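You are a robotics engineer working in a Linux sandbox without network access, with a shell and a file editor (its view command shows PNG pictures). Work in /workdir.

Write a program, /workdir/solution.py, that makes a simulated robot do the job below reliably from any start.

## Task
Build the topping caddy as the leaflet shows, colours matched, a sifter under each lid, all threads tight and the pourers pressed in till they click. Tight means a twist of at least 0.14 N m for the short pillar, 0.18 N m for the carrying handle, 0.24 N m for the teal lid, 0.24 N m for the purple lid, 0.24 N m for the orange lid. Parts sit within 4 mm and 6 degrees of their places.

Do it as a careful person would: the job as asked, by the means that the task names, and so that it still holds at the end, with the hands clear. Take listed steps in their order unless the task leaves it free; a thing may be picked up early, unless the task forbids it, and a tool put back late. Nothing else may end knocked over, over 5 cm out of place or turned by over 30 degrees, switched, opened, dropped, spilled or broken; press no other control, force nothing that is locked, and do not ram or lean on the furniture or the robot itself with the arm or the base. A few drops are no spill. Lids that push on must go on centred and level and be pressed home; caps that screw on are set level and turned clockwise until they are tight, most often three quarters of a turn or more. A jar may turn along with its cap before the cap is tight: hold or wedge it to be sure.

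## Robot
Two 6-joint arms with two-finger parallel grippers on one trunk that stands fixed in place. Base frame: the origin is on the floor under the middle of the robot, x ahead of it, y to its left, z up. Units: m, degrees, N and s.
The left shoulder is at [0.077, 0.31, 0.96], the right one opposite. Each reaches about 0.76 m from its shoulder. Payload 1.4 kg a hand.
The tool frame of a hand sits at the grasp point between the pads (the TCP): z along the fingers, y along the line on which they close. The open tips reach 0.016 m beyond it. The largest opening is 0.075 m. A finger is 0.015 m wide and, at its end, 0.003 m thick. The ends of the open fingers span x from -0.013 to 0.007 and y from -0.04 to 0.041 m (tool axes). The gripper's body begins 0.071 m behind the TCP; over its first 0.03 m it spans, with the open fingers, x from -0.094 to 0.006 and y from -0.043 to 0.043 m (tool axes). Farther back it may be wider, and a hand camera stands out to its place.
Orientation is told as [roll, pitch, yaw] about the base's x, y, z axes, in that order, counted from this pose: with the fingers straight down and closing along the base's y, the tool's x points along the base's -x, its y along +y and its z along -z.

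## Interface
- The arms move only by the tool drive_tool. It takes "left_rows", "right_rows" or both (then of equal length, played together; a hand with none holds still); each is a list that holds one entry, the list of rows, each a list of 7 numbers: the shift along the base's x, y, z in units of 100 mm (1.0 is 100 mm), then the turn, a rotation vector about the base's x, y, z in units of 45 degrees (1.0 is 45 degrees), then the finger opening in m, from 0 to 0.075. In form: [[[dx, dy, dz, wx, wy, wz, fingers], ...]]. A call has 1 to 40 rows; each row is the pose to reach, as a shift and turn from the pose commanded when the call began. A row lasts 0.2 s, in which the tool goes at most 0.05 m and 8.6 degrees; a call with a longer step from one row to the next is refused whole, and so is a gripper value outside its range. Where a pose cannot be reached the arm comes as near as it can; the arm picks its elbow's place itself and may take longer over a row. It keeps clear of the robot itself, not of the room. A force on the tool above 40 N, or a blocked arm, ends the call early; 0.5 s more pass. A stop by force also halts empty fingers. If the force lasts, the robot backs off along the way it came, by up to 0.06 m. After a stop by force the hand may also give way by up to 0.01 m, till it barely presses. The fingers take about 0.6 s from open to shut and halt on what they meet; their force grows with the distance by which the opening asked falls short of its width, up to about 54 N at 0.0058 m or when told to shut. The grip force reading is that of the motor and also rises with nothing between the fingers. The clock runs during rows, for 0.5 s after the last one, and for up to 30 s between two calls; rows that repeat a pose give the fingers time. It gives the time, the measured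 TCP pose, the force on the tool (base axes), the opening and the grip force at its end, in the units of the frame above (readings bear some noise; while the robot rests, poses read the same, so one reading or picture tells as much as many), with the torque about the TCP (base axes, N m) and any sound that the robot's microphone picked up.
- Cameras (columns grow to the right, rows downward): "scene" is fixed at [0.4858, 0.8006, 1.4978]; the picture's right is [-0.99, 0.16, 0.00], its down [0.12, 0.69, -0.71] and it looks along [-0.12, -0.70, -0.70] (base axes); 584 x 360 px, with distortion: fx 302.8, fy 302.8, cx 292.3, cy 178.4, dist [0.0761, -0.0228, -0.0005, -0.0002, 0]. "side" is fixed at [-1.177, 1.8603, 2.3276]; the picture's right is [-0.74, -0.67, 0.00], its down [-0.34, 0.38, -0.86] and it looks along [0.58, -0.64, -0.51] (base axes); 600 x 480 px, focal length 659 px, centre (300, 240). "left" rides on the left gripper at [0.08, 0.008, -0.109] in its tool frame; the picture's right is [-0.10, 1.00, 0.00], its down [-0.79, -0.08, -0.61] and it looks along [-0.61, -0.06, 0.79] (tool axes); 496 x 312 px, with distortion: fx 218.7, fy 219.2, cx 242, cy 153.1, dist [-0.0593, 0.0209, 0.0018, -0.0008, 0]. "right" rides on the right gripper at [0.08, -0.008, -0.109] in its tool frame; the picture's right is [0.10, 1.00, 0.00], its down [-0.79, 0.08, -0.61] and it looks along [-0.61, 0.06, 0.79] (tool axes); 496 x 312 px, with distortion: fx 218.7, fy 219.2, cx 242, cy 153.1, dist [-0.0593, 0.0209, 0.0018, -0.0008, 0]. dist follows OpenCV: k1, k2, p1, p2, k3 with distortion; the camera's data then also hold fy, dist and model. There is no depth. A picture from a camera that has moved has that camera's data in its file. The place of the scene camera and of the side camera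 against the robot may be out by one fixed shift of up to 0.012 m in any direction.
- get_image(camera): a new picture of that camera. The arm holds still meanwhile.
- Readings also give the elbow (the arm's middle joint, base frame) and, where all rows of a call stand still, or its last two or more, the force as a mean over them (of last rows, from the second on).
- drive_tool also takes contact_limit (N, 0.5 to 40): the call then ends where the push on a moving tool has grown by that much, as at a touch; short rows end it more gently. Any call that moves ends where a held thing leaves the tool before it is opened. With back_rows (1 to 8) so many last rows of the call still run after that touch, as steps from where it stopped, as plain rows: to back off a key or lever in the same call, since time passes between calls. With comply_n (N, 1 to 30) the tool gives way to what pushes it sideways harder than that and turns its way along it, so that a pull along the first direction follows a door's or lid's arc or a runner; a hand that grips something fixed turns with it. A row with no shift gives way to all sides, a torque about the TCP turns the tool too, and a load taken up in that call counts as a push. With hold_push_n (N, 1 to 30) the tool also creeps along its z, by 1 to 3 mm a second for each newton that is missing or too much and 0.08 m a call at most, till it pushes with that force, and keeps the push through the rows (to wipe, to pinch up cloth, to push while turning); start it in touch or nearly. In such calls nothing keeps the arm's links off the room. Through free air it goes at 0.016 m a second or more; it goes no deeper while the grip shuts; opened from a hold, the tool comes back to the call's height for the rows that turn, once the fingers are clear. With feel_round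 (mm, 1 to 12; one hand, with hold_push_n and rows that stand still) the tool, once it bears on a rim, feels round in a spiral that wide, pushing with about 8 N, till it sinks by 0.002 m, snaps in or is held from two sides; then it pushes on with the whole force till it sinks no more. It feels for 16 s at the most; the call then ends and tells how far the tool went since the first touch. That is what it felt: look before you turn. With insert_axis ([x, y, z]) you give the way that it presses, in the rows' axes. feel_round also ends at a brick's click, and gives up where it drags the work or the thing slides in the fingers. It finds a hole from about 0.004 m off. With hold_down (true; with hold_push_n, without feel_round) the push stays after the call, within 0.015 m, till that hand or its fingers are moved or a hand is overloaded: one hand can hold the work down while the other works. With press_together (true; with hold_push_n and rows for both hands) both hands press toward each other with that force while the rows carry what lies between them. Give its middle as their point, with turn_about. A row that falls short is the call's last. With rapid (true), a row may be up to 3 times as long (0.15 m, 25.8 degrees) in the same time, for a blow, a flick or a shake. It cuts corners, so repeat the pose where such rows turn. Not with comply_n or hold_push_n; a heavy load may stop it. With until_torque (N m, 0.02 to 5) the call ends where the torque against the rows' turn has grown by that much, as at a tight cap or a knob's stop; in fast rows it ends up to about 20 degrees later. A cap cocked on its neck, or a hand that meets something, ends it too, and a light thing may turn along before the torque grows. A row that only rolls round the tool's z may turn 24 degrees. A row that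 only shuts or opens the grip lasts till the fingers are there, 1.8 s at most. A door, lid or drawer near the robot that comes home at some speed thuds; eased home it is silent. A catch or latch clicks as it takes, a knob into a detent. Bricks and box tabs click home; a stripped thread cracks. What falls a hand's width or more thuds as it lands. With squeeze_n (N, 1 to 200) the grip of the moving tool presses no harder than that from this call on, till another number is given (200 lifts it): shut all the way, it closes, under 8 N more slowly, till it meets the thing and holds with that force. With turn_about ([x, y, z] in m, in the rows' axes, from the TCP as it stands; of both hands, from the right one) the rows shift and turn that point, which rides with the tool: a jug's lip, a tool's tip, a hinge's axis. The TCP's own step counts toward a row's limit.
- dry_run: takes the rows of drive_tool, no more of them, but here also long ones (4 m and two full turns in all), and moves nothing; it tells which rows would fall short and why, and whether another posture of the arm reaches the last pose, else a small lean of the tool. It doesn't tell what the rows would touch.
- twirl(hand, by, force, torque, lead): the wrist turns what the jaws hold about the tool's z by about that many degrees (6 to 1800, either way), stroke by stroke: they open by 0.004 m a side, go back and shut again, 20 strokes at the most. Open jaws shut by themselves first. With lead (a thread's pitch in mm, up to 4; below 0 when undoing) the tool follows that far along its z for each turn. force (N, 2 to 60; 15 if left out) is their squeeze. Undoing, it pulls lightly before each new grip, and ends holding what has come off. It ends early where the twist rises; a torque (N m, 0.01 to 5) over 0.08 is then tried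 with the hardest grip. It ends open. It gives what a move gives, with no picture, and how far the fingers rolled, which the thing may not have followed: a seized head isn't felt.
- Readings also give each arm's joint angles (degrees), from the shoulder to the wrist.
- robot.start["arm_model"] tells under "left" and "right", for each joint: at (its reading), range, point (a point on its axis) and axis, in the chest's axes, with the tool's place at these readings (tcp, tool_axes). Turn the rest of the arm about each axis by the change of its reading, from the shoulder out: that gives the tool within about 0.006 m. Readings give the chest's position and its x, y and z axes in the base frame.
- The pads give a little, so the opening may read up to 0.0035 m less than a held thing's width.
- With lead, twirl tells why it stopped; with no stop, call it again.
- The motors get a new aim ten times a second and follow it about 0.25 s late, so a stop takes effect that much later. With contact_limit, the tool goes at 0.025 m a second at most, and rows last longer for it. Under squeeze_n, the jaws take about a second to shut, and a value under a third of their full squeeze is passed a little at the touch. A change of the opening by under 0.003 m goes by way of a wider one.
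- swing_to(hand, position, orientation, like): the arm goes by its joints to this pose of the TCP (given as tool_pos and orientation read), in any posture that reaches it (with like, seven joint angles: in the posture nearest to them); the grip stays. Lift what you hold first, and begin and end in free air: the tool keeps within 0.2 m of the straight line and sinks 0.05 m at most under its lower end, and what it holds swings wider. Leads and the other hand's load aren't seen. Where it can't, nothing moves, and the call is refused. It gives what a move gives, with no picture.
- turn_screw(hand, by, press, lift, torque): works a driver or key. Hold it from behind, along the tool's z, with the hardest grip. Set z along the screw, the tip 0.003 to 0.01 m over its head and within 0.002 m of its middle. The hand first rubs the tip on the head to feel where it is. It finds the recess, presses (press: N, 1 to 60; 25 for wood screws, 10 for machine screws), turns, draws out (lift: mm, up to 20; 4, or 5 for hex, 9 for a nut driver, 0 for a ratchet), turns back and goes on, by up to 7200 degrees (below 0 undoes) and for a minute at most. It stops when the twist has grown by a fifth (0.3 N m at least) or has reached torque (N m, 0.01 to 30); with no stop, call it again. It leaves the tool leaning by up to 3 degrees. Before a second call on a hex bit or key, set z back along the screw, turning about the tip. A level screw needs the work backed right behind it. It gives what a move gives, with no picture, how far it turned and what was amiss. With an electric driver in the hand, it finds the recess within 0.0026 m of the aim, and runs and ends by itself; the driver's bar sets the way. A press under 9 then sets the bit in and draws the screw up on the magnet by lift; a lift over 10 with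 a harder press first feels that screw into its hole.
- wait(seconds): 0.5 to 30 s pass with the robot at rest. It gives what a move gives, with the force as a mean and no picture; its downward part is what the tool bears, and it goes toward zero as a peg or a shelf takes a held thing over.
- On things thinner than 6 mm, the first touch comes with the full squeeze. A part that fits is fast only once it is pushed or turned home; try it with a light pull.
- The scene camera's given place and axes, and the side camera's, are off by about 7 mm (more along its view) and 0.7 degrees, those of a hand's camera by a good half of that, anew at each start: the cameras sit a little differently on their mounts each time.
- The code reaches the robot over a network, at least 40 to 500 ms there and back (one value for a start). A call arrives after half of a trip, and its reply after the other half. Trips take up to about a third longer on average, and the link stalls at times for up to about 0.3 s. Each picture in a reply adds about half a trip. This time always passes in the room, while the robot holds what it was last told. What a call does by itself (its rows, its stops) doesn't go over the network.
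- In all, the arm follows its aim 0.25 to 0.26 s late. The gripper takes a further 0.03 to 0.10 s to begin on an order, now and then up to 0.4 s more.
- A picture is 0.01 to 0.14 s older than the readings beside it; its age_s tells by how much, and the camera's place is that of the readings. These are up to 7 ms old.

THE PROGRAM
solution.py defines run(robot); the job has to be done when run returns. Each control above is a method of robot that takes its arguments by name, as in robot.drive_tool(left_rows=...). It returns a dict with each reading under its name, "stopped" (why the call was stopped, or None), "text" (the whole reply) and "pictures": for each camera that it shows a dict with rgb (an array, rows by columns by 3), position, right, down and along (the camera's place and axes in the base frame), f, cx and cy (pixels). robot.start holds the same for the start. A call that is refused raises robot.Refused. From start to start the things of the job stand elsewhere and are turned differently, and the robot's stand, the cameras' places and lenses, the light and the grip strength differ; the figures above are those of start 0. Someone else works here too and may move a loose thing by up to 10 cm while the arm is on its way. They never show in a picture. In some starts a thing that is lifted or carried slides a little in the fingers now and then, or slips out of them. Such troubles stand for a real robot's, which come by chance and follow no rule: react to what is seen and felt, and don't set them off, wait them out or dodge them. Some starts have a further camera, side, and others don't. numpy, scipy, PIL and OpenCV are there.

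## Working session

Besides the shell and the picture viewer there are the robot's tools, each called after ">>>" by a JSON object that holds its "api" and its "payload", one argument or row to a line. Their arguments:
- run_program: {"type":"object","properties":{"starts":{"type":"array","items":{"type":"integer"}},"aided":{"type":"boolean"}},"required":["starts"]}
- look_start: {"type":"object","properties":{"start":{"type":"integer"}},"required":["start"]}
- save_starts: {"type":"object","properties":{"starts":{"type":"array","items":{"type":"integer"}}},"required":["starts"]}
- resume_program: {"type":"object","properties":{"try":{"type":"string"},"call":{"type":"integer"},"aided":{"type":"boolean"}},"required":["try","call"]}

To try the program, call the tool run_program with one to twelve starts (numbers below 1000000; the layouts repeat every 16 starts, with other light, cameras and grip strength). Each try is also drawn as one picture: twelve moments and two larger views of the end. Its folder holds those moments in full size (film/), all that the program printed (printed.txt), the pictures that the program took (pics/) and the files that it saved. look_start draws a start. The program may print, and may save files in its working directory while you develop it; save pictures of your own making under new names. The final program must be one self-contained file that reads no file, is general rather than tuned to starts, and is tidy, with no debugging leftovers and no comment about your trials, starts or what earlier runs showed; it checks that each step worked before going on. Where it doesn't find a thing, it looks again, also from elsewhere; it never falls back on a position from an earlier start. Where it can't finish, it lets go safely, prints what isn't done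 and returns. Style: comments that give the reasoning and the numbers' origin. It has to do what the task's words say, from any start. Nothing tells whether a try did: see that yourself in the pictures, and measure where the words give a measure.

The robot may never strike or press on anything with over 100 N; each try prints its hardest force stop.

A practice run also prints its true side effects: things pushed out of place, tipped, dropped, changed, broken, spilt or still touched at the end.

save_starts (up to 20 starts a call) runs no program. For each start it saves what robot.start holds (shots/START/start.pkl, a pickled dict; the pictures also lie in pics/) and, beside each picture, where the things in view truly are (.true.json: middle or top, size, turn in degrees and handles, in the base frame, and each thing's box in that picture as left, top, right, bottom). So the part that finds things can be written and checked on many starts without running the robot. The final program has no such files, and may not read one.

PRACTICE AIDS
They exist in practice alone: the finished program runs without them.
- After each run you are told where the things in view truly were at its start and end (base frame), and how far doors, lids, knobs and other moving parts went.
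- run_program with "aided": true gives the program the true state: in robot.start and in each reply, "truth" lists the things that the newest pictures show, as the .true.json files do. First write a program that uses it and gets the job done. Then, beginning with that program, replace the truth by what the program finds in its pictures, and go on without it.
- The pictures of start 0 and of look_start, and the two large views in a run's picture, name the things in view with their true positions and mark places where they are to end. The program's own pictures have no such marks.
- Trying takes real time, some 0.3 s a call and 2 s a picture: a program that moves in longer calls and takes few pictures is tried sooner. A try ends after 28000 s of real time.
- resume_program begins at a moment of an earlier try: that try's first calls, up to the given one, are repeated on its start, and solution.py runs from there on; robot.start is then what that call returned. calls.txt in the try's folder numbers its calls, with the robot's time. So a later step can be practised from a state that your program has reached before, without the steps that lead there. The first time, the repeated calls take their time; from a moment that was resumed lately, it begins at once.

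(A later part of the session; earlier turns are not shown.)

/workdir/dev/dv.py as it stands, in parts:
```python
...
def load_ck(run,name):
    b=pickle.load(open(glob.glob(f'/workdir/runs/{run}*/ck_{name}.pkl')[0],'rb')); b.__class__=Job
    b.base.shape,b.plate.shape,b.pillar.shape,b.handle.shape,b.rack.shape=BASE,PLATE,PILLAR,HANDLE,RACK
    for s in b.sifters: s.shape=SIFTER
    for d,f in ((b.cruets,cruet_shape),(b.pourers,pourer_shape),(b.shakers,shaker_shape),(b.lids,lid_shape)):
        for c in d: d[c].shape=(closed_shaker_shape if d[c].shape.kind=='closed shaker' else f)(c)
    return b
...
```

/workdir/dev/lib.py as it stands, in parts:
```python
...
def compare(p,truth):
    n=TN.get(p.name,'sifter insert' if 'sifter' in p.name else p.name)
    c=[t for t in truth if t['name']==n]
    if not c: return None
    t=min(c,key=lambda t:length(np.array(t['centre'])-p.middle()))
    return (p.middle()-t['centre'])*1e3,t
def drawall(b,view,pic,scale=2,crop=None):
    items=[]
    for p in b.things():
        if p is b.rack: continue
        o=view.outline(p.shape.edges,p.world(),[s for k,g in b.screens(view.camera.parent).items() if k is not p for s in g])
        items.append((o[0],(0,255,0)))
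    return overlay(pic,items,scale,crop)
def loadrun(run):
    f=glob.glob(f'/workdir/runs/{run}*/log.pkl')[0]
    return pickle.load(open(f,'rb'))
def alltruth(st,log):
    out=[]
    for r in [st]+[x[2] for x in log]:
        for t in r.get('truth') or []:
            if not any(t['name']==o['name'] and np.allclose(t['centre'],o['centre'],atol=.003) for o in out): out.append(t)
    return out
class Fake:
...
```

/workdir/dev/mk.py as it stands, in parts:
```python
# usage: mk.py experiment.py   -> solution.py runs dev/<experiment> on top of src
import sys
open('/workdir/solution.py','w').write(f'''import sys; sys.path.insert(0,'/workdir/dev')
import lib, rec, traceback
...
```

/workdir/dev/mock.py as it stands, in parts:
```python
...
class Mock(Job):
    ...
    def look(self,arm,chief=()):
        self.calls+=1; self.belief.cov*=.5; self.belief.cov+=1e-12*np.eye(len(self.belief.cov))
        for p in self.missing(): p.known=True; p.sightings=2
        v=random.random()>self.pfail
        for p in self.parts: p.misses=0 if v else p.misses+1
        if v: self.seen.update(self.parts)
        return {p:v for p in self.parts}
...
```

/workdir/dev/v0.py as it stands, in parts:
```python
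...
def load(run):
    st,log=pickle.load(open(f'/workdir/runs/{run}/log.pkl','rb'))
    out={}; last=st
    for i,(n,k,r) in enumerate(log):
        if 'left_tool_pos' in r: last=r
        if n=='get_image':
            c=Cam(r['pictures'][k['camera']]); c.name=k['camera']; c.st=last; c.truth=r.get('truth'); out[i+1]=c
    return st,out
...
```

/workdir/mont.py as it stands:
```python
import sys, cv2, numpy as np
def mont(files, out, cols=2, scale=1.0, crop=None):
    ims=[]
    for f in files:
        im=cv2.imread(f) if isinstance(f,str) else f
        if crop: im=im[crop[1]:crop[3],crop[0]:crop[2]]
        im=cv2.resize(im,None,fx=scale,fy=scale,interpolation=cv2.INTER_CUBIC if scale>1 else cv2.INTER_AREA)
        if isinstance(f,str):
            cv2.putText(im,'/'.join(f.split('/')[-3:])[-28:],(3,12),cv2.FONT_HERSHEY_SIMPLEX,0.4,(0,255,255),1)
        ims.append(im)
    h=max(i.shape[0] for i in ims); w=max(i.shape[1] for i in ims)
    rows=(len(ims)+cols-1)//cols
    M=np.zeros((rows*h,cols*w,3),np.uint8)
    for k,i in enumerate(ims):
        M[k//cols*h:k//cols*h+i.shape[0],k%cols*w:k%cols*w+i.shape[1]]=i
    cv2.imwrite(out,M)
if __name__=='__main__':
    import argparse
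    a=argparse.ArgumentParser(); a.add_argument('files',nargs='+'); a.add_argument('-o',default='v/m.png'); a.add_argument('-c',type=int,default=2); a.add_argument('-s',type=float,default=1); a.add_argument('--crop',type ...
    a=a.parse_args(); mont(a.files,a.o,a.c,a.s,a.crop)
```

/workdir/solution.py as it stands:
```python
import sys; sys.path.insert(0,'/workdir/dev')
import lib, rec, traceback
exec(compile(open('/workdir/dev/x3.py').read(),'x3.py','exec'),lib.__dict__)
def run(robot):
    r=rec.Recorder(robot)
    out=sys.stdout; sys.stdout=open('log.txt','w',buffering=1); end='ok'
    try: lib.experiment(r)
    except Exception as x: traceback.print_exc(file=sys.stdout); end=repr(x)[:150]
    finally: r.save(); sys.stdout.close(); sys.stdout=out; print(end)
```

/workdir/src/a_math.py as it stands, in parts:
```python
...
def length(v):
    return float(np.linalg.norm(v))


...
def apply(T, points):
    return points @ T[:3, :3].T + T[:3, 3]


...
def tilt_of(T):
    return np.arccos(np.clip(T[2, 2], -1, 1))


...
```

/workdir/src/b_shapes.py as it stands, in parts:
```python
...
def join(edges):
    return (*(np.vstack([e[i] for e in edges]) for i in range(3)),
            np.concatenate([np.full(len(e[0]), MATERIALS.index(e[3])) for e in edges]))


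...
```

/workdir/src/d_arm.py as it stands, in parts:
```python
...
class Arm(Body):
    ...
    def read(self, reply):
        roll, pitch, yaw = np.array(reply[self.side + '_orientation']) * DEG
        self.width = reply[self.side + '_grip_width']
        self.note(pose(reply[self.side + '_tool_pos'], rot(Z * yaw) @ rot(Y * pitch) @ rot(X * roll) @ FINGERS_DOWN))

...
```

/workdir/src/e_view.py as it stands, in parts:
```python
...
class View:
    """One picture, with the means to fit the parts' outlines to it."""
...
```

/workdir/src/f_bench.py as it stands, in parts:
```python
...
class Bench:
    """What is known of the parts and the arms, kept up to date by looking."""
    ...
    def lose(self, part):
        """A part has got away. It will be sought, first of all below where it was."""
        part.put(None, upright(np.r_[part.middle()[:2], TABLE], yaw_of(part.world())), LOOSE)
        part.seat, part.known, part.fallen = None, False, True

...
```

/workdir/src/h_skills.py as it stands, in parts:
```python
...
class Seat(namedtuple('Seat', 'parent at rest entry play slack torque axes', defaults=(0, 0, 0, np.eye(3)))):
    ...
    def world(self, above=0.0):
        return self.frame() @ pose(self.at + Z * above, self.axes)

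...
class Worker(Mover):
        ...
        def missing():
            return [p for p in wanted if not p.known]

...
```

```bash
cd /workdir; cat src/i_job.py
```

```text
# ----------------------------------------------------------------------- job

# Where the base is moved to (x, y, turn). There both arms reach every pocket, with room to turn the lids.
WORK_PLACE = np.array([0.43, -0.03, -103 * DEG])
LID_PUSH = np.array([4.0, 9.0])     # N along the fingers and down: then a shaker stays put while its thread runs
LID_RUN = 680 * DEG     # how far a lid turns before it is snug
FOOT_GRIP = Grip(*np.array([16, 6, 45.4, 3]) * MM)      # so low on a shaker, one hand leaves the other room at the lid
# The hand at the lid turns through this much. Its heading stays 120 to 240 degrees from that of the hand
# at the foot, which keeps the two 12 mm apart.
LAST_STROKE = 50 * DEG
FACINGS = np.array([170, 190, 205, 220, 240]) * DEG
TRIES = 6               # at each step
Meeting = namedtuple('Meeting', 'foot heading facing')
# `seat` gives the part's seat when the time has come; `on_the_way` is done while it is in the air, `finish` once it
# lies there. A step without a seat only checks that the part still sits right.
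Step = namedtuple('Step', 'part seat finish on_the_way', defaults=(None, None, None))


def seat_mm(parent, at, rest, entry, play, slack=2.2, torque=0.0):
    return Seat(parent, np.array(at) * MM, *np.array([rest, entry, play, slack]) * MM, torque)


class Job(Worker):
    """The leaflet's steps, in its order."""

    def __init__(self, robot):
        super().__init__(robot)
        self.finished = set()       # the numbers of the steps that are done

    def pocket(self, colour):
        """A jar is aimed midway between its pocket and the plate's hole over it."""
        pocket = np.r_[POCKETS[colour], POCKET_FLOOR] * MM
        holes = apply(self.plate.local, np.c_[HOLES, np.zeros(len(HOLES))])[:, :2]
        hole = holes[np.linalg.norm(holes - pocket[:2], axis=1).argmin()]
        return seat_mm(self.base, np.r_[(pocket[:2] + hole) / 2, pocket[2]] / MM, 0, 43, 2.8, 3.5)

    def steps(self):
        """Heights are in mm, from the parts' models; the twists are those that the task asks for."""
        def on(*seat, **more):
            return lambda: seat_mm(*seat, **more)

        def pocket(colour):
            return lambda: self.pocket(colour)

        # The middle jar of a row goes in first, while there is room on both sides of it.
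        oils, spices = ('red', 'green', 'yellow'), ('purple', 'orange', 'teal')
        yield Step(self.pillar, on(self.base, (0, 0, 24.3), 4, 10, 1.2, torque=0.14), self.screw_in)
        yield Step(self.plate, on(self.base, (0, 0, 50.3), 0, 31, 1.6, 3))
        yield Step(self.handle, on(self.plate, (0, 0, 22), 4, 9, 1.2, torque=0.18), self.screw_in)
        for c in oils:
            yield Step(self.cruets[c], pocket(c))
        for c in oils:
            yield Step(self.pourers[c], on(self.cruets[c], (0, 0, 120.6), 9, 14, 2), self.press)
        for c in spices:
            yield Step(self.shakers[c], pocket(c))
        for c, sifter in zip(spices, self.sifters):
            yield Step(sifter, on(self.shakers[c], (0, 0, 79.4), 0, 8, 1.6, 4.5))
        # A shaker spins in its pocket long before its lid is tight, and there is no room there for a second hand.
        # So the lid is run down in place, and the shaker is lifted out for the last twist and put back.
        for c, sifter in zip(spices, self.sifters):
            yield Step(sifter)
            yield Step(self.lids[c], on(self.shakers[c], (0, 0, 80), 3.5, 18, 1.6, torque=0.24), self.run_down)
            yield Step(self.shakers[c], pocket(c), on_the_way=self.tighten_aloft)
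        for jar in (*self.shakers.values(), *self.cruets.values()):
            yield Step(jar)

    def pending(self):
        return [(number, step) for number, step in enumerate(self.steps()) if number not in self.finished]

    def reopen(self, part):
        """The last step that seated this part has to be done again, and so have the checks after it."""
        for number, step in list(enumerate(self.steps()))[::-1]:
            if step.part is part and number in self.finished:
                self.finished.remove(number)
                if step.seat:
                    break

    def work_place(self, gain):
        """The pose for the base that is nearest to WORK_PLACE and clear of all else, or its present one unless
        a move would gain that much."""
        others = np.vstack([apply(p.world(), p.shape.skin) for p in self.things() if p.bottom() is not self.base])
        others = np.unique(np.round(others[:, :2] / (4 * MM)), axis=0) * 4 * MM @ [1, 1j]
        now = np.r_[self.base.world()[:2, 3], WORK_PLACE[2] + wrap(yaw_of(self.base.world()) - WORK_PLACE[2])]
        places = np.array([now, *(WORK_PLACE + np.array(list(product(range(-3, 9), range(-4, 11), range(-5, 10)))) * [10 * MM, 10 * MM, 4 * DEG])])
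        gaps = []
        for x, y, turn in places:
            local = (others - complex(x, y)) * np.exp(-1j * turn)
            gaps.append(np.hypot(*np.maximum(np.abs([local.real, local.imag]) - BOARD[0, :, None] * MM, 0)).min())
        cost = (((places - WORK_PLACE) / [25 * MM, 35 * MM, 12 * DEG]) ** 2).sum(1) + (np.maximum(22 * MM - np.array(gaps), 0) / (9 * MM)) ** 2
        cost[1:] += np.where(np.array(gaps[1:]) > 8 * MM, gain, np.inf)
        x, y, turn = places[np.argmin(cost)]
        return upright((x, y, TABLE), turn)

    def move_base(self):
        """Carries the base to the work place while it has a knob, the tight pillar or handle, and nothing loose on it.
        Dragged, the base would unscrew."""
        base, by_handle = self.base, self.handle.fast
        knob, count, gain = (self.handle, 4, 2.5) if by_handle else (self.pillar, 2, 0.7)
        if not knob.fast or len(self.family(base)) > count:
            return
        here, goal = base.world(), self.work_place(gain)
        turn = wrap(yaw_of(goal) - yaw_of(here))
        if length(goal[:2, 3] - here[:2, 3]) < MM and abs(turn) < DEG:
            return
        grip, best = GRIPS['base'][by_handle], (0, None)
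        for arm in self.arms:
            holds = [Hold(arm, grip, lean, yaw_of(knob.world()) + a)
                     for lean in LEANS[2:7] for a in np.arange(0, 359 * DEG, knob.shape.symmetry or 20 * DEG)]
            ends = [[hold_pose(h, here[:3, 3]), hold_pose(h, goal[:3, 3], turn)] for h in holds]
            paths = np.array([[S for T in poses for S in (T, backed_off(T))] for poses in ends])
            for hold, score in zip(holds, self.comfort(arm, paths, opening(grip), [base, knob, self.other(arm)], None)):
                score = self.merit(hold, base, score - 0.05 * abs(wrap(hold.heading - arm.bearing(goal[:3, 3]))))
                if score > best[0]:
                    best = score, hold
        if hold := best[1]:
            self.carry(base, hold, hold._replace(heading=hold.heading + turn), spot_at(goal))

    def screw_in(self, hold, part):
        part.parent.fast = True     # what is under a thread is not to be taken up again
        self.feel(hold, part)
        hold = self.screw(hold, part, self.first_stroke(hold, part), self.stroke(hold, part))
        # At the stop the base may turn along, and the plate may be dragged round a little.
        self.belief.loosen(self.base.slot, spread(1, 0, 0, 6 if part is self.pillar else 2))
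        self.belief.loosen(self.plate.slot, spread(0.3, 0, 0, 2))
        return hold

    def press(self, hold, pourer):
        """Presses a pourer in, harder and harder (N) till it has snapped, and once more."""
        arm = hold.arm
        for push in (3, 6, 9, 12):
            snapped = self.snaps
            self.drive(arm, arm.solve([arm.world()] * 3), wrench=np.r_[0, 0, -push, 0, 0, 0])
            self.note('press', arm, pourer, pourer.seat, push)  # DEV
            if snapped and push > 3:
                self.fasten(arm, pourer)
                return hold
        raise Trouble(f'the {pourer.name} does not snap in')

    def run_down(self, hold, lid):
        """Runs a lid down its thread while the shaker stands in its pocket."""
        shaker = lid.parent
        self.parts = [p for p in self.parts if p is lid or p.parent is not shaker]      # the sifter is out of sight now
        self.feel(hold, lid)
        arm, end, next_stroke, run = hold.arm, self.first_stroke(hold, lid), self.stroke(hold, lid), 0.0
        for _ in range(30):
            begun = heading_of(arm.world())
            if wrap(begun - end) > 8 * DEG:
                ahead = rot(Z * (begun + wrap(end - begun) / 2)) @ X
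                self.wind(arm, lid.world()[:3, 3], wrap(end - begun), 35 * DEG, np.r_[LID_PUSH @ [ahead, -Z], 0, 0, 0], 2)
                self.note('stroke', arm, lid)  # DEV
                run += wrap(begun - heading_of(arm.world()))
            if run > LID_RUN:
                break
            hold, end = next_stroke
            self.regrip(hold, lid)
        lid.put(shaker, pose(lid.seat.at), spread(0.3, 0.5, 0.3, 15))
        self.parts.remove(lid)      # from now on the two are seen, and taken, as one
        shaker.shape = closed_shaker_shape(lid.shape.material)
        return hold

    def meeting(self, hold, shaker):
        """Where the shaker can hang by its lid, as low as may be, for the other hand to take it by the foot."""
        arm, helper = hold.arm, self.other(hold.arm)
        options = [Meeting(np.array([x, y, TABLE + z]), -helper.sign * heading * DEG, facing) for z, heading, x, y, facing in product(
            (0.13, 0.16, 0.19, 0.22, 0.25), (105, 90, 75, 60), (0.33, 0.36, 0.39), (-0.08, -0.04, 0, 0.04, 0.08), FACINGS)]
        ignore = self.family(shaker) + self.arms
        low = [hold_pose(Hold(helper, FOOT_GRIP, np.pi / 2, m.heading), m.foot) for m in options]
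        score = self.comfort(helper, np.array([[T, shifted(T, -STANDOFF * T[:3, 2])] for T in low]), opening(FOOT_GRIP), ignore, None)
        high = [[hold_pose(hold._replace(heading=m.heading + m.facing - a), m.foot) for a in (0, LAST_STROKE)] for m in options]
        score = np.minimum(score, self.comfort(arm, np.array(high), opening(hold.grip), ignore, None))
        for p in self.things():
            if p not in ignore:
                gaps = p.shape.distance(apply(inverse(p.world()), np.array([m.foot for m in options]))) - shaker.shape.radius
                score = np.minimum(score, gaps / MARGIN)
        best = np.argmax(score - (score > 0) * [m.foot[2] - TABLE + 0.2 * abs(m.facing - np.pi - LAST_STROKE / 2) for m in options]
                         + (score > 0))
        self.note('meeting', score[best], options[best])  # DEV
        if score[best] <= 0:
            raise Trouble(f'there is no room for both hands on the {shaker.name}')
        return options[best]

    def tighten_aloft(self, whole, shaker):
        """One hand has lifted the shaker by its lid; the other holds its foot against the last twist."""
        arm, helper, lid = whole.arm, self.other(whole.arm), self.lids[shaker.shape.material]
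        if lid.fast:
            return
        meeting = self.meeting(whole, shaker)
        top = whole._replace(grip=GRIPS['lid'][0], heading=meeting.heading + meeting.facing)
        low, end = Hold(helper, FOOT_GRIP, np.pi / 2, meeting.heading), top.heading - LAST_STROKE
        self.travel(arm, self.tool_for(top, shaker, spot_at(pose(meeting.foot)), 0))
        T = hold_pose(low, shaker.world()[:3, 3])
        self.travel(helper, shifted(T, -STANDOFF * T[:3, 2]), opening(FOOT_GRIP))
        self.check_held(arm, helper)
        try:
            T = hold_pose(low, shaker.world()[:3, 3])
            self.glide(helper, T, 0.04)
            self.settle(helper, T)
            self.fingers(helper, 0.0)
            if helper.width < FOOT_GRIP.width / 2:
                self.lid_came_off(arm, lid)
            self.take_over(low, shaker)
            arm.held, arm.load, helper.origin = None, 0.0, (low, arm.origin[1])
            self.screw(top, lid, end, (top, end))
        finally:
            if helper.held:
                self.glide(arm, arm.world(), wrench=np.zeros(6))
                self.grasp(top, lid)
                self.take_over(whole, shaker)
                helper.held = None
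            self.open_hand(low)
            self.glide(helper, shifted(helper.world(), -STANDOFF * helper.world()[:3, 2]))
        self.check_held(arm, helper)
        self.park(helper)

    def lid_came_off(self, arm, lid):
        """The hand has only the lid, and the shaker still stands in its pocket."""
        shaker = lid.parent
        lid.hand_over(arm, spread(0.3, 0.3, 0.3, 0))
        self.parts.append(lid)
        shaker.shape = shaker_shape(lid.shape.material)
        shaker.put(self.base, pose(shaker.seat.at), spread(1, 0.3, 0.4, 15))
        arm.held, arm.in_hand, arm.origin = lid, lid.local, (arm.origin[0]._replace(grip=GRIPS['lid'][0]), lid.seat.world())
        self.reopen(lid)
        raise Trouble(f'the {shaker.name} does not hang from its lid')

    def seek_on_seat(self, part):
        """Looks for a part on its seat with growing doubt, at last as if it leant on a rim. True if it shows."""
        for doubt, turn in (((0, 0, 0, 0), 0), ((2, 3, 2, 5), 40), ((0, 0, 0, 0), -40), ((4, 6, 10, 5), 0)):
            if not self.shows(part):
                self.belief.loosen(part.slot, spread(*doubt))
                self.glance(self.nearer_arm(part.middle()), part.middle(), 0.2 + part.shape.size / 2, turn * DEG, ignore=self.family(part))
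        return self.shows(part)

    def fault(self, part):
        """Tells what is amiss, if anything, with a part that should sit on its seat. Its step is then open again."""
        if not self.seek_on_seat(part) and part.misses:
            self.lose(part)
            self.reopen(part)
            return f'the {part.name} is not on its seat'
        # The task allows 4 mm and 6 degrees. The jars only pass the plate if it is turned by under 2 degrees.
        askew = part is self.plate and abs(wrap(yaw_of(part.local), np.pi)) > 1.5 * DEG
        if askew or length(part.seat.offset(part)) > 4 * MM or tilt_of(part.local) > 5 * DEG:
            self.reopen(part)
            return f'the {part.name} does not sit right'
        return None

    def fit(self, step):
        """Brings a part to its seat and fastens it, or does what is left of that. Gives the hold that is still on it."""
        self.move_base()
        part, seat = step.part, step.seat()
        score, take, hold = self.plan(part, seat)
        self.note('score', part, score)  # DEV
        if score < 0.9 * EASY and not part.seat and self.stage(part, seat, score):
            score, take, hold = self.plan(part, seat)
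            self.note('score', part, score)  # DEV
        if not score:
            raise Trouble(f'neither arm can get at the {part.name}')
        if part.seat and step.finish and tilt_of(part.world()) < LEANING:
            self.approach(hold, part)
        else:
            self.pick(take, part)
            if step.on_the_way:
                step.on_the_way(hold, part)
            self.insert(hold, part, seat)
        self.checkpoint('in', hold)  # DEV
        return step.finish(hold, part) if step.finish else hold

    def do(self, number, step):
        """Does a step and checks its outcome by sight. What is fastened has been checked by feel or by ear as well."""
        if step.seat:
            hold = self.fit(step)
            self.finished.add(number)
            self.snaps = 0
            self.leave(hold, step.part)
        if step.finish and not self.shows(self.base):
            raise Trouble('the caddy is not where it was')
        if not step.finish and (fault := self.fault(step.part)):
            raise Trouble(fault)
        self.finished.add(number)
        step.part.tried = []

    def free_hands(self):
        for arm in sorted(self.arms, key=lambda a: a.held is not None):
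            self.let_go(arm)
            with suppress(NoWay):
                self.park(arm)

    def find_caddy(self):
        base = self.base
        for doubt, turn in ((3, 0), (8, 30 * DEG), (20, -30 * DEG)):
            self.belief.loosen(base.slot, spread(doubt, 0, 0, 2 + doubt / 3))
            seen = self.glance(self.nearer_arm(base.middle()), base.middle(), 0.33, turn, ignore=self.family(base))
            if seen.get(base) or seen.get(self.plate) and self.plate.seat:
                return
        base.known = False
        self.survey([base])

    def recover(self, step):
        """Frees the hands, makes sure of the caddy and of the part at hand, and finds whatever is lost."""
        part = step.part
        self.free_hands()
        self.seen.clear()
        self.find_caddy()
        if step.seat and not part.known:        # it may have fallen onto its seat
            below = part.local
            self.take_as_seated(part, step.seat(), 1.5)
            part.known, part.sightings = True, 1
            if self.seek_on_seat(part):
                part.sightings = 2
            else:
                self.lose(part)
                part.local = below
        elif part.known and not part.parent:
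            self.belief.loosen(part.slot, spread(4, 0, 0, 4))
            part.sightings = 1
        for other in self.family(self.base):
            if other.seat and not other.fast and other.bottom() is self.base and (other.misses or other is part):
                self.fault(other)
        self.survey(self.parts)

    def build(self):
        """Works through the steps. Where one goes wrong, the scene is looked over and the work is taken up again."""
        troubles, shaken = Counter(), False
        self.survey(self.parts)
        self.checkpoint('survey')  # DEV
        while self.pending():
            number, step = self.pending()[0]
            try:
                if shaken:
                    self.recover(step)
                    number, step = self.pending()[0]
                self.do(number, step)
                self.note('done', step)  # DEV
                shaken = False
            except Trouble as trouble:
                troubles[number] += 1
                if troubles[number] == TRIES:
                    raise
                print(f'{trouble}; trying again')
                self.note('trouble', trouble)  # DEV
                shaken = True

    def checkpoint(self, *what):  # DEV
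        pass  # DEV


def run(robot):
    job = Job(robot)
    try:
        job.build()
        print('the caddy is built')
    except Trouble as trouble:
        print(f'giving up: {trouble}')
        print('not done or not checked:', ', '.join(dict.fromkeys(step.part.name for _, step in job.pending())))
    for _ in range(3):
        try:
            return job.free_hands()
        except Trouble as trouble:
            print(f'could not get the hands clear: {trouble}')
```

```bash
cd /workdir/dev; cat lib.py dv.py rec.py x3.py
```

```text
import glob,sys,pickle
for _f in sorted(glob.glob('/workdir/src/*.py')): exec(compile(open(_f).read(),_f,'exec'))
np.set_printoptions(suppress=True,linewidth=220,precision=3)
def overlay(pic,items,scale=2,crop=None,flip=True):
    im=cv2.resize(pic['rgb'][...,::-1],None,fx=scale,fy=scale,interpolation=cv2.INTER_CUBIC)
    for uv,col in items:
        for q in uv:
            if np.abs(q).max()<2000: cv2.circle(im,tuple((((q+.5)*scale-.5)*16).astype(int).tolist()),16,col,-1,cv2.LINE_AA,4)
    if crop: im=im[crop[1]*scale:crop[3]*scale,crop[0]*scale:crop[2]*scale]
    return cv2.rotate(im,cv2.ROTATE_180) if flip else im
sys.path.insert(0,'/workdir')
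from mont import mont
def truth_of(start):
    import json
    out=[]
    for f in sorted(glob.glob(f'/workdir/shots/{start%16}/pics/*.true.json')):
        for t in json.load(open(f))['things']:
            if not any(t['name']==o['name'] and np.allclose(t['centre'],o['centre'],atol=.003) for o in out): out.append(t)
    return out
TN={'base':'caddy base','plate':'guard plate','pillar':'short pillar','handle':'carrying handle'}
def compare(p,truth):
    n=TN.get(p.name,'sifter insert' if 'sifter' in p.name else p.name)
    c=[t for t in truth if t['name']==n]
    if not c: return None
    t=min(c,key=lambda t:length(np.array(t['centre'])-p.middle()))
    return (p.middle()-t['centre'])*1e3,t
def drawall(b,view,pic,scale=2,crop=None):
    items=[]
    for p in b.things():
        if p is b.rack: continue
        o=view.outline(p.shape.edges,p.world(),[s for k,g in b.screens(view.camera.parent).items() if k is not p for s in g])
        items.append((o[0],(0,255,0)))
    return overlay(pic,items,scale,crop)
def loadrun(run):
    f=glob.glob(f'/workdir/runs/{run}*/log.pkl')[0]
    return pickle.load(open(f,'rb'))
def alltruth(st,log):
    out=[]
    for r in [st]+[x[2] for x in log]:
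        for t in r.get('truth') or []:
            if not any(t['name']==o['name'] and np.allclose(t['centre'],o['centre'],atol=.003) for o in out): out.append(t)
    return out
class Fake:
    def get_image(s,camera): return s.next
def relook(run,note):
    st,log=loadrun(run); r=Fake(); r.start=st; b=Bench(r); b.note=lambda *a:note(b,*a)
    for i,(n,k,rep) in enumerate(log):
        if 'left_tool_pos' in rep:
            for a in b.arms: a.read(rep)
        if n=='get_image':
            r.next=rep; b.i=i; b.pic=rep['pictures'][k['camera']]; b.look(b.left if k['camera']=='left' else b.right)
    return b,alltruth(st,log)
exec(compile(open('/workdir/dev/dv.py').read(),'dv.py','exec'))
# helpers for experiments
import os,glob,time
U=np.repeat([MM,DEG],3)
def ckpt(b,name):
    r=b.robot; n=b.__dict__.pop('note',None); b.robot=None
    t=[x[2]['time_s'] for x in r.log if 'time_s' in x[2]]
    pickle.dump(b,open(f'ck_{name}.pkl','wb')); b.robot=r
    if n: b.note=n
    print(f'## checkpoint {name} call {len(r.log)} t={t[-1] if t else 0}')
def last(b): return [x[2] for x in b.robot.log[-30:] if 'time_s' in x[2]][-1]
def show(*Ss):
    for i,l in enumerate(LEANS): print('%3.0f'%(l/DEG),*[''.join('.' if v<=0 else str(min(9,int(v*10))) for v in S[i]) for S in Ss])
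def tr(b,p):
    if isinstance(p,str): t=[t for t in b.robot.latest if t['name']==p]; t=t[0] if t else None
    elif not isinstance(p,Part): return ''
    else: c=compare(p,getattr(b.robot,'latest',[])); t=c and c[1]
    return '%s %s %s'%((np.array(t['centre'])*1e3).round().astype(int),t['yaw'],t['tilt']) if t else '?'
def watch(b):
    """saves an overlay for each look"""
    os.makedirs('ov',exist_ok=True); old=b.note
    def note(what,*a):
        old(what,*a)
        if what=='look':
            pic=b.robot.log[-1][2]['pictures'][a[0].camera.parent.side]
            cv2.imwrite('ov/%03d.jpg'%len(b.robot.log),drawall(b,a[0],pic))
    b.note=note
def nm(p): return p.name.replace(' ','_')
def err(b,p,ref=None):
    """belief minus truth of p relative to ref, mm"""
    L=getattr(b.robot,'latest',[]); c=compare(p,L); d=ref and compare(ref,L)
    if not c: return '?'
    return str((c[0]-(d[0] if d else 0)).round().astype(int)).replace('  ',' ')+'t%s'%c[1]['tilt']
def load_ck(run,name):
    b=pickle.load(open(glob.glob(f'/workdir/runs/{run}*/ck_{name}.pkl')[0],'rb')); b.__class__=Job
    b.base.shape,b.plate.shape,b.pillar.shape,b.handle.shape,b.rack.shape=BASE,PLATE,PILLAR,HANDLE,RACK
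    for s in b.sifters: s.shape=SIFTER
    for d,f in ((b.cruets,cruet_shape),(b.pourers,pourer_shape),(b.shakers,shaker_shape),(b.lids,lid_shape)):
        for c in d: d[c].shape=(closed_shaker_shape if d[c].shape.kind=='closed shaker' else f)(c)
    return b
def restore(r,run,name):
    b=load_ck(run,name); b.robot=r
    for a in b.arms: a.read(r.start)
    logged(b); return b
def logged(b):
    cur=b.__dict__.get('cur',{}); t0=time.time()
    def P(*a): print('[%d]'%len(b.robot.log),*a)
    def note(what,*a):
        if what=='score': P('score',a[0].name,'%.2f'%a[1])
        if what=='plan':
            cur['p']=a[0]; h=a[1]; P('plan',a[0].name,h.arm.side,'h %.0f lean %.0f head %.0f'%(h.grip.height/MM,h.lean/DEG,h.heading/DEG),'tilt %.0f'%(tilt_of(a[0].world())/DEG))
        if what=='measure' and a[2].shown and (a[1] is cur.get('p') or a[1].carrier() or a[1] is b.base or a[2].shown>14 and a[2].surprise()>=5):
            f=a[2]; P('   see',a[0].camera.parent.side[0],a[1].name,'%d/%d'%(f.matched,f.shown),'s %.1f'%f.surprise(),(f.nudge/U).round(1))
        if what=='unsettle': f=a[1]; P('   UNSETTLE',a[0].name,'%d/%d'%(f.matched,f.shown),'s %.1f'%f.surprise(),(f.nudge/U).round(1))
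        if what=='round': P('   ROUND',a[1].name,'%.1f'%a[2],a[3].round(2))
        if what=='twist': print('     twist',a[2],'%.1f'%(heading_of(a[0].world())/DEG),tr(b,a[1]),tr(b,a[1].parent),tr(b,b.base) if a[1] is b.handle else '')
        if what=='stroke': P('   stroke %.0f'%(heading_of(a[0].world())/DEG),last(b)[a[0].side+'_ft_torque'][2],last(b)[a[0].side+'_wrist_force'],'STOP' if last(b)['stopped'] else '',tr(b,a[1]),tr(b,a[1].parent))
        if what=='doubt': print('    doubt %.2f at %.0f'%(a[0]/MM,a[1]/DEG))
        if what=='lowered': P('   lowered' if a[3]<a[2].rest+a[2].slack or not a[2].parent else '   BLOCKED',a[1].shape.kind,'%.1f'%((a[3]-max(a[2].rest,0))/MM),(a[2].offset(a[1])/MM).round(1),'err',err(b,a[1],a[2].parent),'F',last(b)[a[0].side+'_wrist_force'])
        if what=='press': P('   press',a[3],b.snaps,(a[2].offset(a[1])/MM).round(1))
        if what=='meeting': P('   meeting %.2f'%a[0],a[1].foot,'%.0f %.0f'%(a[1].heading/DEG,a[1].facing/DEG))
        if what=='drive' and a[1]['stopped'] and 'torque' not in a[1]['stopped']: P('   STOPPED',a[1]['stopped'])
        if what=='drive':
            h=[l for l in a[1]['text'].split('\n') if l.startswith('heard')]
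            if h: P('   ',h)
        if what=='trouble': P('TROUBLE',a[0]); b.checkpoint('trouble%d'%len(b.robot.log))
        if what=='done':
            p=a[0].part; P('DONE' if a[0].seat else 'CHECKED',p.name,p.seat and (p.seat.offset(p)/MM).round(1),'t%.1f'%(tilt_of(p.local)/DEG),tr(b,p),tr(b,p.parent),tr(b,b.base),'wall %.0f cpu %.0f'%(time.time()-t0,time.process_time()))
            if a[0].seat: b.checkpoint('done%d'%len(b.finished))
    b.note=note; watch(b)
    def checkpoint(name,*extra):
        b.extra=extra; del b.checkpoint; ckpt(b,name if name[:4] in('done','trou','surv') else '%s_%s'%(nm(cur['p']),name)); b.checkpoint=checkpoint
    b.checkpoint=checkpoint; b.cur=cur
def whole(r,b=None):
    if b is None: b=Job(r); logged(b)
    g=dict(globals()); g['Job']=lambda r:b
    type(run)(run.__code__,g)(r)
    if b.pending(): raise RuntimeError('stopped at step %d'%b.pending()[0][0])
# development wrapper: records all calls, so that a try can be replayed offline
import pickle,time,copy
class Recorder:
    def __init__(s,robot): s._r=robot; s.start=robot.start; s.Refused=robot.Refused; s.log=[]; s.truth={}; s.take(robot.start)
    def take(s,r):
        if r.get('truth') is not None:
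            s.latest=r['truth']
    def __getattr__(s,name):
        if name.startswith('_') or name=='latest': raise AttributeError(name)
        f=getattr(s._r,name)
        def g(**k):
            r=f(**k); s.log.append((name,k,r)); s.take(r); return r
        return g
    def save(s): pickle.dump((s.start,s.log),open('log.pkl','wb'))
def experiment(r):
    whole(r)
```

```bash
cd /workdir/dev; cat mock.py | head -80; (time python3 mock.py 0 2) 2>&1 | tail -12
```

```text
# logic test without the simulator: an ideal robot and eyes that always agree
from virt import *
import random,traceback
class Refused(Exception): pass
class Mock(Job):
    calls=0; turnt=0; pfail=0
    def call(self,control,**k):
        self.calls+=1; side=[s for s in('left','right') if s+'_rows' in k][0]; arm=getattr(self,side); rows=np.array(k[side+'_rows'][0])
        assert len(rows)<=40 and 0<=rows[:,6].min() and rows[:,6].max()<=.075
        d=np.diff(rows[:,:6],axis=0,prepend=np.zeros((1,6))); assert np.linalg.norm(d[:,:3],axis=1).max()<.5 and np.linalg.norm(d[:,3:],axis=1).max()*45<8.6
        stop=None
        if 'until_torque' in k:
            self.turnt+=1
            if self.turnt%3==0: stop='torque'; rows=rows[:2]
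        T=nudged(arm.command,rows[-1,:6]*np.repeat([.1,45*DEG],3)); q=arm.ideal_solve(T)
        if (q<arm.limits[:,0]).any() or (q>arm.limits[:,1]).any(): print('LIMIT',side,(q/DEG).round())
        arm.note(T); arm.width=max(rows[-1,6],getattr(arm,'on',0) if rows[-1,6]==0 else 0)
        self.snaps+=1
        return {'stopped':stop,'text':'',side+'_ft_torque':[0,0,.6]}
    def grasp(self,hold,part):
        hold.arm.on=hold.grip.width
        if random.random()<self.pfail/(2 if part.shape.kind=='shaker' else 10): hold.arm.on=0
        super().grasp(hold,part)
    def tighten_aloft(self,whole,shaker):
        self.other(whole.arm).on=.045*(random.random()>self.pfail*3); super().tighten_aloft(whole,shaker)
    def look(self,arm,chief=()):
        self.calls+=1; self.belief.cov*=.5; self.belief.cov+=1e-12*np.eye(len(self.belief.cov))
        for p in self.missing(): p.known=True; p.sightings=2
        v=random.random()>self.pfail
        for p in self.parts: p.misses=0 if v else p.misses+1
        if v: self.seen.update(self.parts)
        return {p:v for p in self.parts}
    def sink(self,hold,part,seat):
        if not seat.parent: seat=seat._replace(rest=3*MM)
        elif random.random()<self.pfail*3: seat=seat._replace(rest=seat.entry+3*MM)
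        return super().sink(hold,part,seat)
    def drive(self,arm,postures,widths=None,wrench=None,**o):
        load,arm.load=arm.load,0
        try: return super().drive(arm,postures,widths,None if wrench is None else np.zeros(6),**o)
        finally: arm.load=load*bool(arm.held)
    def check_grips(self):
        super().check_grips()
        for a in self.arms:
            if a.held and random.random()<self.pfail/15: a.on=a.width=0 if random.random()<.5 else a.width-.005
        super().check_grips()
    def lower(self,*a): return super().lower(*a) and random.random()>self.pfail*3
    def route(self,arm,goal,ignore,margin):
        w=super().route(arm,goal,ignore,margin)
        if not w and margin<MARGIN: print('NOWAY',arm.side,self.clearance(arm,np.array([arm.posture(),goal])),arm.world()[:3,3],[f.name for f in traceback.extract_stack()[-7:-1]])
        return w
    def note(self,what,*a):
        if what=='done' and a[0].seat: print(len(self.finished),a[0].part.name,self.calls,end='; ',flush=True)
        if what=='score' and a[1]<.45: print('<%.2f>'%a[1],end='')
        if what=='round': print('R%.0f,%.2f,%.2f,%.2f'%(a[2],a[3][0],a[3].min(),a[3][-1]),end=' ')
        if what=='plan' and a[0] is self.base: print('BASE%d'%(a[1].grip.height/MM),end=' ')
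for n in map(int,sys.argv[2:]):
    random.seed(n); b=setup(n); b.__class__=Mock; b.pfail=float(sys.argv[1]); b.robot.Refused=Refused; b.belief.cov*=0.01
    t=time.time()
    try: whole(None,b)
    except Exception: traceback.print_exc()
    print('%.0fs'%(time.time()-t))
1 pillar 35; BASE43 2 plate 77; 3 handle 113; 4 red cruet 138; 5 green cruet 159; 6 yellow cruet 181; 7 red pourer 201; 8 green pourer 221; 9 yellow pourer 241; 10 purple shaker 264; 11 orange shaker 287; 12 teal shaker 310; 13 sifter 1 329; 14 sifter 2 352; 15 sifter 3 372; 17 purple lid 428; 18 purple shaker 480; 20 orange lid 526; 21 orange shaker 580; 23 teal lid 625; 24 teal shaker 673; the caddy is built
40s

real	0m40.931s
user	0m41.647s
sys	0m0.252s
```

```bash
cd /workdir/dev; cat > rl.py <<'E'
import lib,sys,time
from lib import *
for run in sys.argv[1:]:
    st,log=loadrun(run); r=Fake(); r.start=st; b=Bench(r); n=0; t0=time.process_time()
    for i,(name,k,rep) in enumerate(log):
        if 'left_tool_pos' in rep:
            for a in b.arms: a.read(rep)
        if name=='get_image':
            r.next=rep; b.look(b.left if k['camera']=='left' else b.right); n+=1
        if name=='drive_tool' and any(row[-1]==0 for v in k.values() if isinstance(v,list) for row in v[0]): break
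    T=alltruth(st,log[:i])
    print(run,n,'looks','%.1fs'%(time.process_time()-t0),'missing',[p.name for p in b.missing()],'unsure',[p.name for p in b.parts if p.known and p.sightings<2],
      'bad',[(p.name,c[0].round()) for p in b.parts if p.known and (c:=compare(p,T)) and length(c[0])>12])
E
python3 rl.py 036_start41 036_start42 036_start44 036_start47 036_start48 036_start49
```

```text
036_start41 13 looks 7.3s missing [] unsure [] bad []
036_start42 17 looks 7.6s missing [] unsure [] bad []
036_start44 16 looks 6.2s missing [] unsure [] bad []
036_start47 14 looks 7.7s missing [] unsure [] bad [('base', array([12., -6.,  0.])), ('plate', array([14., -7., -0.])), ('yellow cruet', array([10., -7.,  0.])), ('green cruet', array([11., -8.,  1.])), ('orange shaker', array([13., -6., -0.])), ('purple shaker', array([15., -6.,  0.])), ('teal shaker', array([14., -6., -0.])), ('yellow pourer', array([11., -7.,  0.])), ('red pourer', array([11., -7.,  0.])), ('sifter 1', array([13., -5., -0.])), ('sifter 2', array([14., -5., -0.])), ('sifter 3', array([15., -5.,  0.])), ('pillar', array([11., -6.,  0.]))]
036_start48 16 looks 10.9s missing [] unsure [] bad []
036_start49 16 looks 7.7s missing [] unsure [] bad [('base', array([-12.,  -6.,   0.])), ('yellow cruet', array([-14.,  -9.,   0.])), ('red cruet', array([-16.,  -8.,   0.])), ('green cruet', array([-15.,  -8.,   0.])), ('handle', array([-15.,  -8.,   0.])), ('yellow pourer', array([-15.,  -7.,   0.])), ('red pourer', array([-14.,  -7.,   0.])), ('green pourer', array([-16.,  -7.,  -0.])), ('pillar', array([-14.,  -5.,   1.]))]
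```

```bash
cd /workdir/dev; cat > build.py <<'E'
# writes the self-contained /workdir/solution.py (or the path given) from src, without the DEV lines
import glob,re,sys
text=''.join(open(f).read() for f in sorted(glob.glob('/workdir/src/*.py')))
text=''.join(l for l in text.splitlines(True) if not l.rstrip().endswith('# DEV'))
text=re.sub(r'\n{4,}','\n\n\n',text).rstrip()+'\n'
text=re.sub(r'\n{3}(?= )','\n\n',text)
compile(text,'solution.py','exec')
open(sys.argv[1] if len(sys.argv)>1 else '/workdir/solution.py','w').write(text)
print(len(text.splitlines()),'lines')
E
python3 build.py /tmp/sol.py; python3 -m pyflakes /tmp/sol.py 2>&1 | head; cd ../runs; ls; for r in 029* 030* 031* 032* 033*; do echo $r; ls $r | tr '\n' ' '; echo; tail -8 $r/log.txt; done; cat ../dev/x5.py
```

```text
2414 lines
python3.13: No module named pyflakes
002_start0
003_start0
004_start0
005_start0
006_start0
006_start3
006_start7
007_start0
007_start3
008_start0
009_start0
010_start0
011_start0
012_start0
013_start0
014_start0
015_start0
016_start0
017_start0
018_start0
019_start0
020_start0
021_start0
022_start0
023_start0
024_start0
025_start0
026_start0
027_start0
028_start17
028_start18
028_start19
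028_start20
028_start21
028_start22
028_start23
028_start24
028_start25
028_start26
028_start27
028_start28
029_start32
029_start33
030_start0
031_start0
032_start0
033_start32
034_start33
034_start34
034_start35
034_start36
034_start37
034_start38
034_start39
034_start40
035_start34
035_start37
035_start40
036_start41
036_start42
036_start43
036_start44
036_start45
036_start46
036_start47
036_start48
036_start49
036_start50
036_start51
036_start52
029_start32
calls.txt ck__survey.pkl ck_handle_done.pkl ck_handle_in.pkl ck_pillar_done.pkl ck_pillar_in.pkl ck_pillar_tight.pkl ck_plate_done.pkl ck_plate_in.pkl ck_red_cruet_done.pkl ck_red_cruet_in.pkl film film.png log.pkl ov pics printed.txt solution.py 
029_start33
calls.txt ck__survey.pkl ck_pillar_in.pkl ck_pillar_tight.pkl film film.png log.pkl ov pics printed.txt solution.py 
030_start0
calls.txt film film.png log.pkl log.txt pics printed.txt solution.py 
    try: lib.experiment(r)
         ~~~~~~~~~~~~~~^^^
  File "x3.py", line 20, in experiment
    TN={'base':'caddy base','plate':'guard plate','pillar':'short pillar','handle':'carrying handle'}
            ^^^^^^^^^^^^^^^^^^^^^^^^^^^^^^^^^^^^^^^^^
  File "/workdir/src/g_motion.py", line 178, in travel
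    raise NoWay(f'out of the {arm.side} arm\'s reach')
lib.NoWay: out of the left arm's reach
031_start0
calls.txt film film.png log.pkl log.txt pics printed.txt solution.py 
75 180 0.052 0 goal gap 33(0,6) every row is in reach
30 180 0.052 0 goal gap 21(2,6) every row is in reach
45 180 0.066 0 goal gap 32(4,2) every row is in reach
45 180 0.052 0.02 goal gap 38(0,6) every row is in reach
45 180 0.052 0.04 goal gap 39(4,3) every row is in reach
85 180 0.052 0 goal gap 32(0,6) every row is in reach
85 120 0.052 0 goal gap 16(0,6) every row is in reach
85 90 0.052 0 goal gap -1(1,6) every row is in reach
032_start0
calls.txt film film.png log.pkl log.txt pics printed.txt probe.pkl solution.py 
   (-60, 87, 0) every row is in reac every row is in reach
   (-85, 45, 0.08) every row is in reac every row is in reach
70 110
   (-85, 87, 0) every row is in reac every row is in reach
   (-85, 87, -0.02) every row is in reac every row is in reach
   (-85, 87, -0.04) every row is in reac every row is in reach
   (-60, 87, 0) every row is in reac every row is in reach
   (-85, 45, 0.08) every row is in reac every row is in reach
033_start32
calls.txt ck_green_cruet_done.pkl ck_green_cruet_in.pkl ck_green_pourer_done.pkl ck_green_pourer_in.pkl ck_orange_lid_in.pkl ck_orange_lid_snug.pkl ck_orange_shaker_done.pkl ck_orange_shaker_in.pkl ck_purple_lid_both.pkl ck_purple_lid_done.pkl ck_purple_lid_in.pkl ck_purple_lid_snug.pkl ck_purple_shaker_done.pkl ck_purple_shaker_in.pkl ck_red_pourer_done.pkl ck_red_pourer_in.pkl ck_sifter_1_done.pkl ck_sifter_1_in.pkl ck_sifter_2_done.pkl ck_sifter_2_in.pkl ck_sifter_3_done.pkl ck_sifter_3_in.pkl ck_teal_shaker_done.pkl ck_teal_shaker_in.pkl ck_yellow_cruet_done.pkl ck_yellow_cruet_in.pkl ck_yellow_pourer_done.pkl ck_yellow_pourer_in.pkl film film.png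 log.pkl log.txt ov pics printed.txt solution.py 
  File "/workdir/src/i_job.py", line 195, in close_shaker
    return self.tighten_aloft(hold, lid)
           ~~~~~~~~~~~~~~~~~~^^^^^^^^^^^
  File "/workdir/src/i_job.py", line 204, in tighten_aloft
    meeting = self.meeting(home, shaker)
  File "/workdir/src/i_job.py", line 184, in meeting
    raise Trouble(f'there is no room for both hands on the {shaker.name}')
lib.Trouble: there is no room for both hands on the orange shaker
def drop(b,part,h,rng,spot=None):
    for s in ([spot] if spot is not None else rng.permutation(b.free_spots(part)[:25])):
        score,take,give=b.plan(part,Seat(None,s,0,h,0,0))
        if score: break
    else: print('no plan',part.name); return
    arm=take.arm; b.pick(take,part)
    T=b.tool_for(part,pose(s+Z*h),give.heading); a=rng.uniform(0,7); v=np.array([np.cos(a),np.sin(a),0])*.022
    b.travel(arm,shifted(T,-2*v))
    b.drive(arm,arm.solve([shifted(T,k*v) for k in (-1.5,-.5,.5,1.5,2.5,3,3)]),[0,OPEN,OPEN,OPEN,OPEN,OPEN,OPEN])
    arm.held,arm.load=None,0; b.call('wait',seconds=2)
    n=TN.get(part.name,'sifter insert' if 'sifter' in part.name else part.name)
    c=[t for t in b.robot.latest if t['name']==n]; t=min(c,key=lambda t:length(np.array(t['centre'])-s)) if c else None
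    print('DROP',part.name,'h %.0f'%(h/MM),'at',s,'->',t and (t['centre'],t['yaw'],t['tilt']))
    b.parts.remove(part); P=np.array(t['centre']) if t and t['centre'][2]>.7 else s
    for turn,el in ((0,58),(40,45)): b.glance(b.nearer_arm(P),P,.3,turn*DEG,el*DEG)
    c=[t for t in b.robot.latest if t['name']==n]; print('   later',[(t['centre'],t['yaw'],t['tilt']) for t in c],len(b.robot.log))
    b.checkpoint('done_drop%d'%len(b.robot.log))
def experiment(r):
    b=Job(r); logged(b); b.survey(); steps=list(b.steps()); k=int(os.getcwd().split('start')[-1].split('/')[0]) if 'start' in os.getcwd() else int(r.start['left_tool_pos'][0]*1e4); print(os.getcwd(),k); rng=np.random.default_rng(k)
    for s in steps[:3]: b.fit(s); b.done+=1; b.note('done',s.part)
    L=[b.pourers['red'],b.shakers['teal'],b.lids['orange'],b.sifters[0],b.cruets['green'],b.pourers['green'],b.handle,b.shakers['purple'],b.cruets['red'],b.lids['teal'],b.sifters[1],b.pourers['yellow']]
    for p in L:
        try: drop(b,p,rng.uniform(.05,.15),rng)
        except Trouble as x: print('T',x); b.free_hands()tail: cannot open '029_start32/log.txt' for reading: No such file or directory
tail: cannot open '029_start33/log.txt' for reading: No such file or directory
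```

```bash
cd /workdir/dev; cat > fl.py <<'E'
import lib,sys
from lib import *
for d in sorted(glob.glob('/workdir/runs/0[23]*_start*')):
    try: st,log=pickle.load(open(d+'/log.pkl','rb'))
    except Exception: continue
    out={}
    for i,(n,k,rep) in enumerate(log):
        if n=='get_image':
            for t in rep.get('truth') or []:
                if t.get('tilt',0) and t['tilt']>40 and t['centre'][2]>.7: out.setdefault(t['name'],[]).append((i+1,k['camera'][0],np.round(t['centre'],3).tolist(),t['tilt']))
    for n,v in out.items(): print(d[-11:],n,len(v),v[0],v[-1],[x[0] for x in v][:30])
E
python3 fl.py
```

```text
035_start34 carrying handle 5 (201, 'r', [0.662, -0.008, 0.754], 87) (218, 'r', [0.662, -0.008, 0.754], 87) [201, 203, 205, 216, 218]
036_start43 sifter insert 27 (573, 'r', [0.542, 0.209, 0.749], 180) (826, 'l', [0.542, 0.209, 0.749], 180) [573, 575, 577, 579, 582, 616, 618, 625, 636, 639, 651, 654, 662, 696, 698, 705, 717, 720, 730, 732, 741, 791, 794, 801, 813, 816, 826]
036_start46 yellow cruet 268 (274, 'r', [0.484, -0.094, 0.851], 47) (890, 'r', [0.475, -0.09, 0.816], 97) [274, 275, 277, 288, 290, 292, 294, 297, 299, 301, 304, 306, 308, 310, 312, 314, 317, 320, 322, 324, 327, 329, 331, 333, 335, 337, 340, 343, 345, 347]
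036_start52 yellow cruet 341 (347, 'r', [0.577, 0.061, 0.763], 90) (1101, 'r', [0.577, 0.061, 0.763], 90) [347, 349, 351, 353, 355, 358, 360, 362, 364, 366, 369, 371, 373, 375, 377, 379, 381, 384, 387, 389, 391, 393, 395, 398, 400, 402, 404, 406, 408, 410]
```

```bash
cd /workdir/dev; ls ../runs/036_start52 ../runs/036_start46 ../runs/035_start34 | grep -E "trou|:"; grep -n "checkpoint" ../runs/035_start34/log.txt | tail -5;  grep -n "checkpoint trouble" ../runs/036_start{52,46}/log.txt | head; cat > tl.py <<'E'
import lib,sys,time
from lib import *
run,ck,first,lastc,name=sys.argv[1],sys.argv[2],int(sys.argv[3]),int(sys.argv[4]),sys.argv[5]
st,log=loadrun(run); b=load_ck(run,ck); r=Fake(); b.robot=r; b.seen=set()
for p in b.parts+[b.rack]:
    p.__dict__.setdefault('fallen',False); p.tried=[]; p.__dict__.setdefault('fast',False)
for a in b.arms: a.pinch=0; a.slid=False; a.held=None
part=[p for p in b.parts if p.name==name][0]
def note(what,*a):
    if what=='guess' and a[1] is part and a[2].share>.5: print('      guess',apply(a[3],part.shape.centre),'tilt %.0f'%(tilt_of(a[3])/DEG),'%d/%d'%(a[2].matched,a[2].shown))
b.note=note; b.lose(part); ims=[]
for i,(n,k,rep) in enumerate(log[first:lastc],first+1):
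    if 'left_tool_pos' in rep:
        for a in b.arms: a.read(rep)
    if n=='get_image':
        r.next=rep; t0=time.process_time(); arm=b.left if k['camera']=='left' else b.right
        if len(sys.argv)>6: b.lose(part)
        seen=b.look(arm); c=compare(part,rep.get('truth') or [])
        print(i,k['camera'],'%.1fs'%(time.process_time()-t0),seen.get(part),part.known,part.sightings,c and (c[0].round(),c[1]['tilt'],c[1]['yaw']),'tilt %.0f'%(tilt_of(part.world())/DEG),'%.0f'%(np.arctan2(*part.world()[1::-1,2])/DEG))
        if len(ims)<6 and seen.get(part):
            v=View(rep['pictures'][k['camera']],arm.camera,arm.whites); ims.append(drawall(b,v,rep['pictures'][k['camera']],1))
if ims: cv2.imwrite('/workdir/v/a.png',np.vstack([np.hstack((ims+[0*ims[0]]*6)[j:j+3]) for j in (0,3)]))
E
```

```text
../runs/035_start34:
../runs/036_start46:
ck_trouble282.pkl
ck_trouble407.pkl
ck_trouble528.pkl
ck_trouble649.pkl
ck_trouble770.pkl
../runs/036_start52:
ck_trouble122.pkl
ck_trouble334.pkl
ck_trouble498.pkl
ck_trouble649.pkl
ck_trouble800.pkl
ck_trouble951.pkl
62:## checkpoint done3 call 155 t=391.5
69:## checkpoint done_drop169 call 169 t=424.7
134:## checkpoint done_drop190 call 190 t=469.8
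168:## checkpoint done_drop203 call 203 t=502.8
205:## checkpoint done_drop218 call 218 t=536.6
../runs/036_start52/log.txt:47:## checkpoint trouble122 call 122 t=280.8
../runs/036_start52/log.txt:168:## checkpoint trouble334 call 334 t=801.5
../runs/036_start52/log.txt:232:## checkpoint trouble498 call 498 t=1099.2
../runs/036_start52/log.txt:291:## checkpoint trouble649 call 649 t=1379.9
../runs/036_start52/log.txt:351:## checkpoint trouble800 call 800 t=1660.7
../runs/036_start52/log.txt:411:## checkpoint trouble951 call 951 t=1941.1
../runs/036_start46/log.txt:120:## checkpoint trouble282 call 282 t=648.4
../runs/036_start46/log.txt:153:## checkpoint trouble407 call 407 t=874.5
../runs/036_start46/log.txt:185:## checkpoint trouble528 call 528 t=1092.2
../runs/036_start46/log.txt:218:## checkpoint trouble649 call 649 t=1307.5
```

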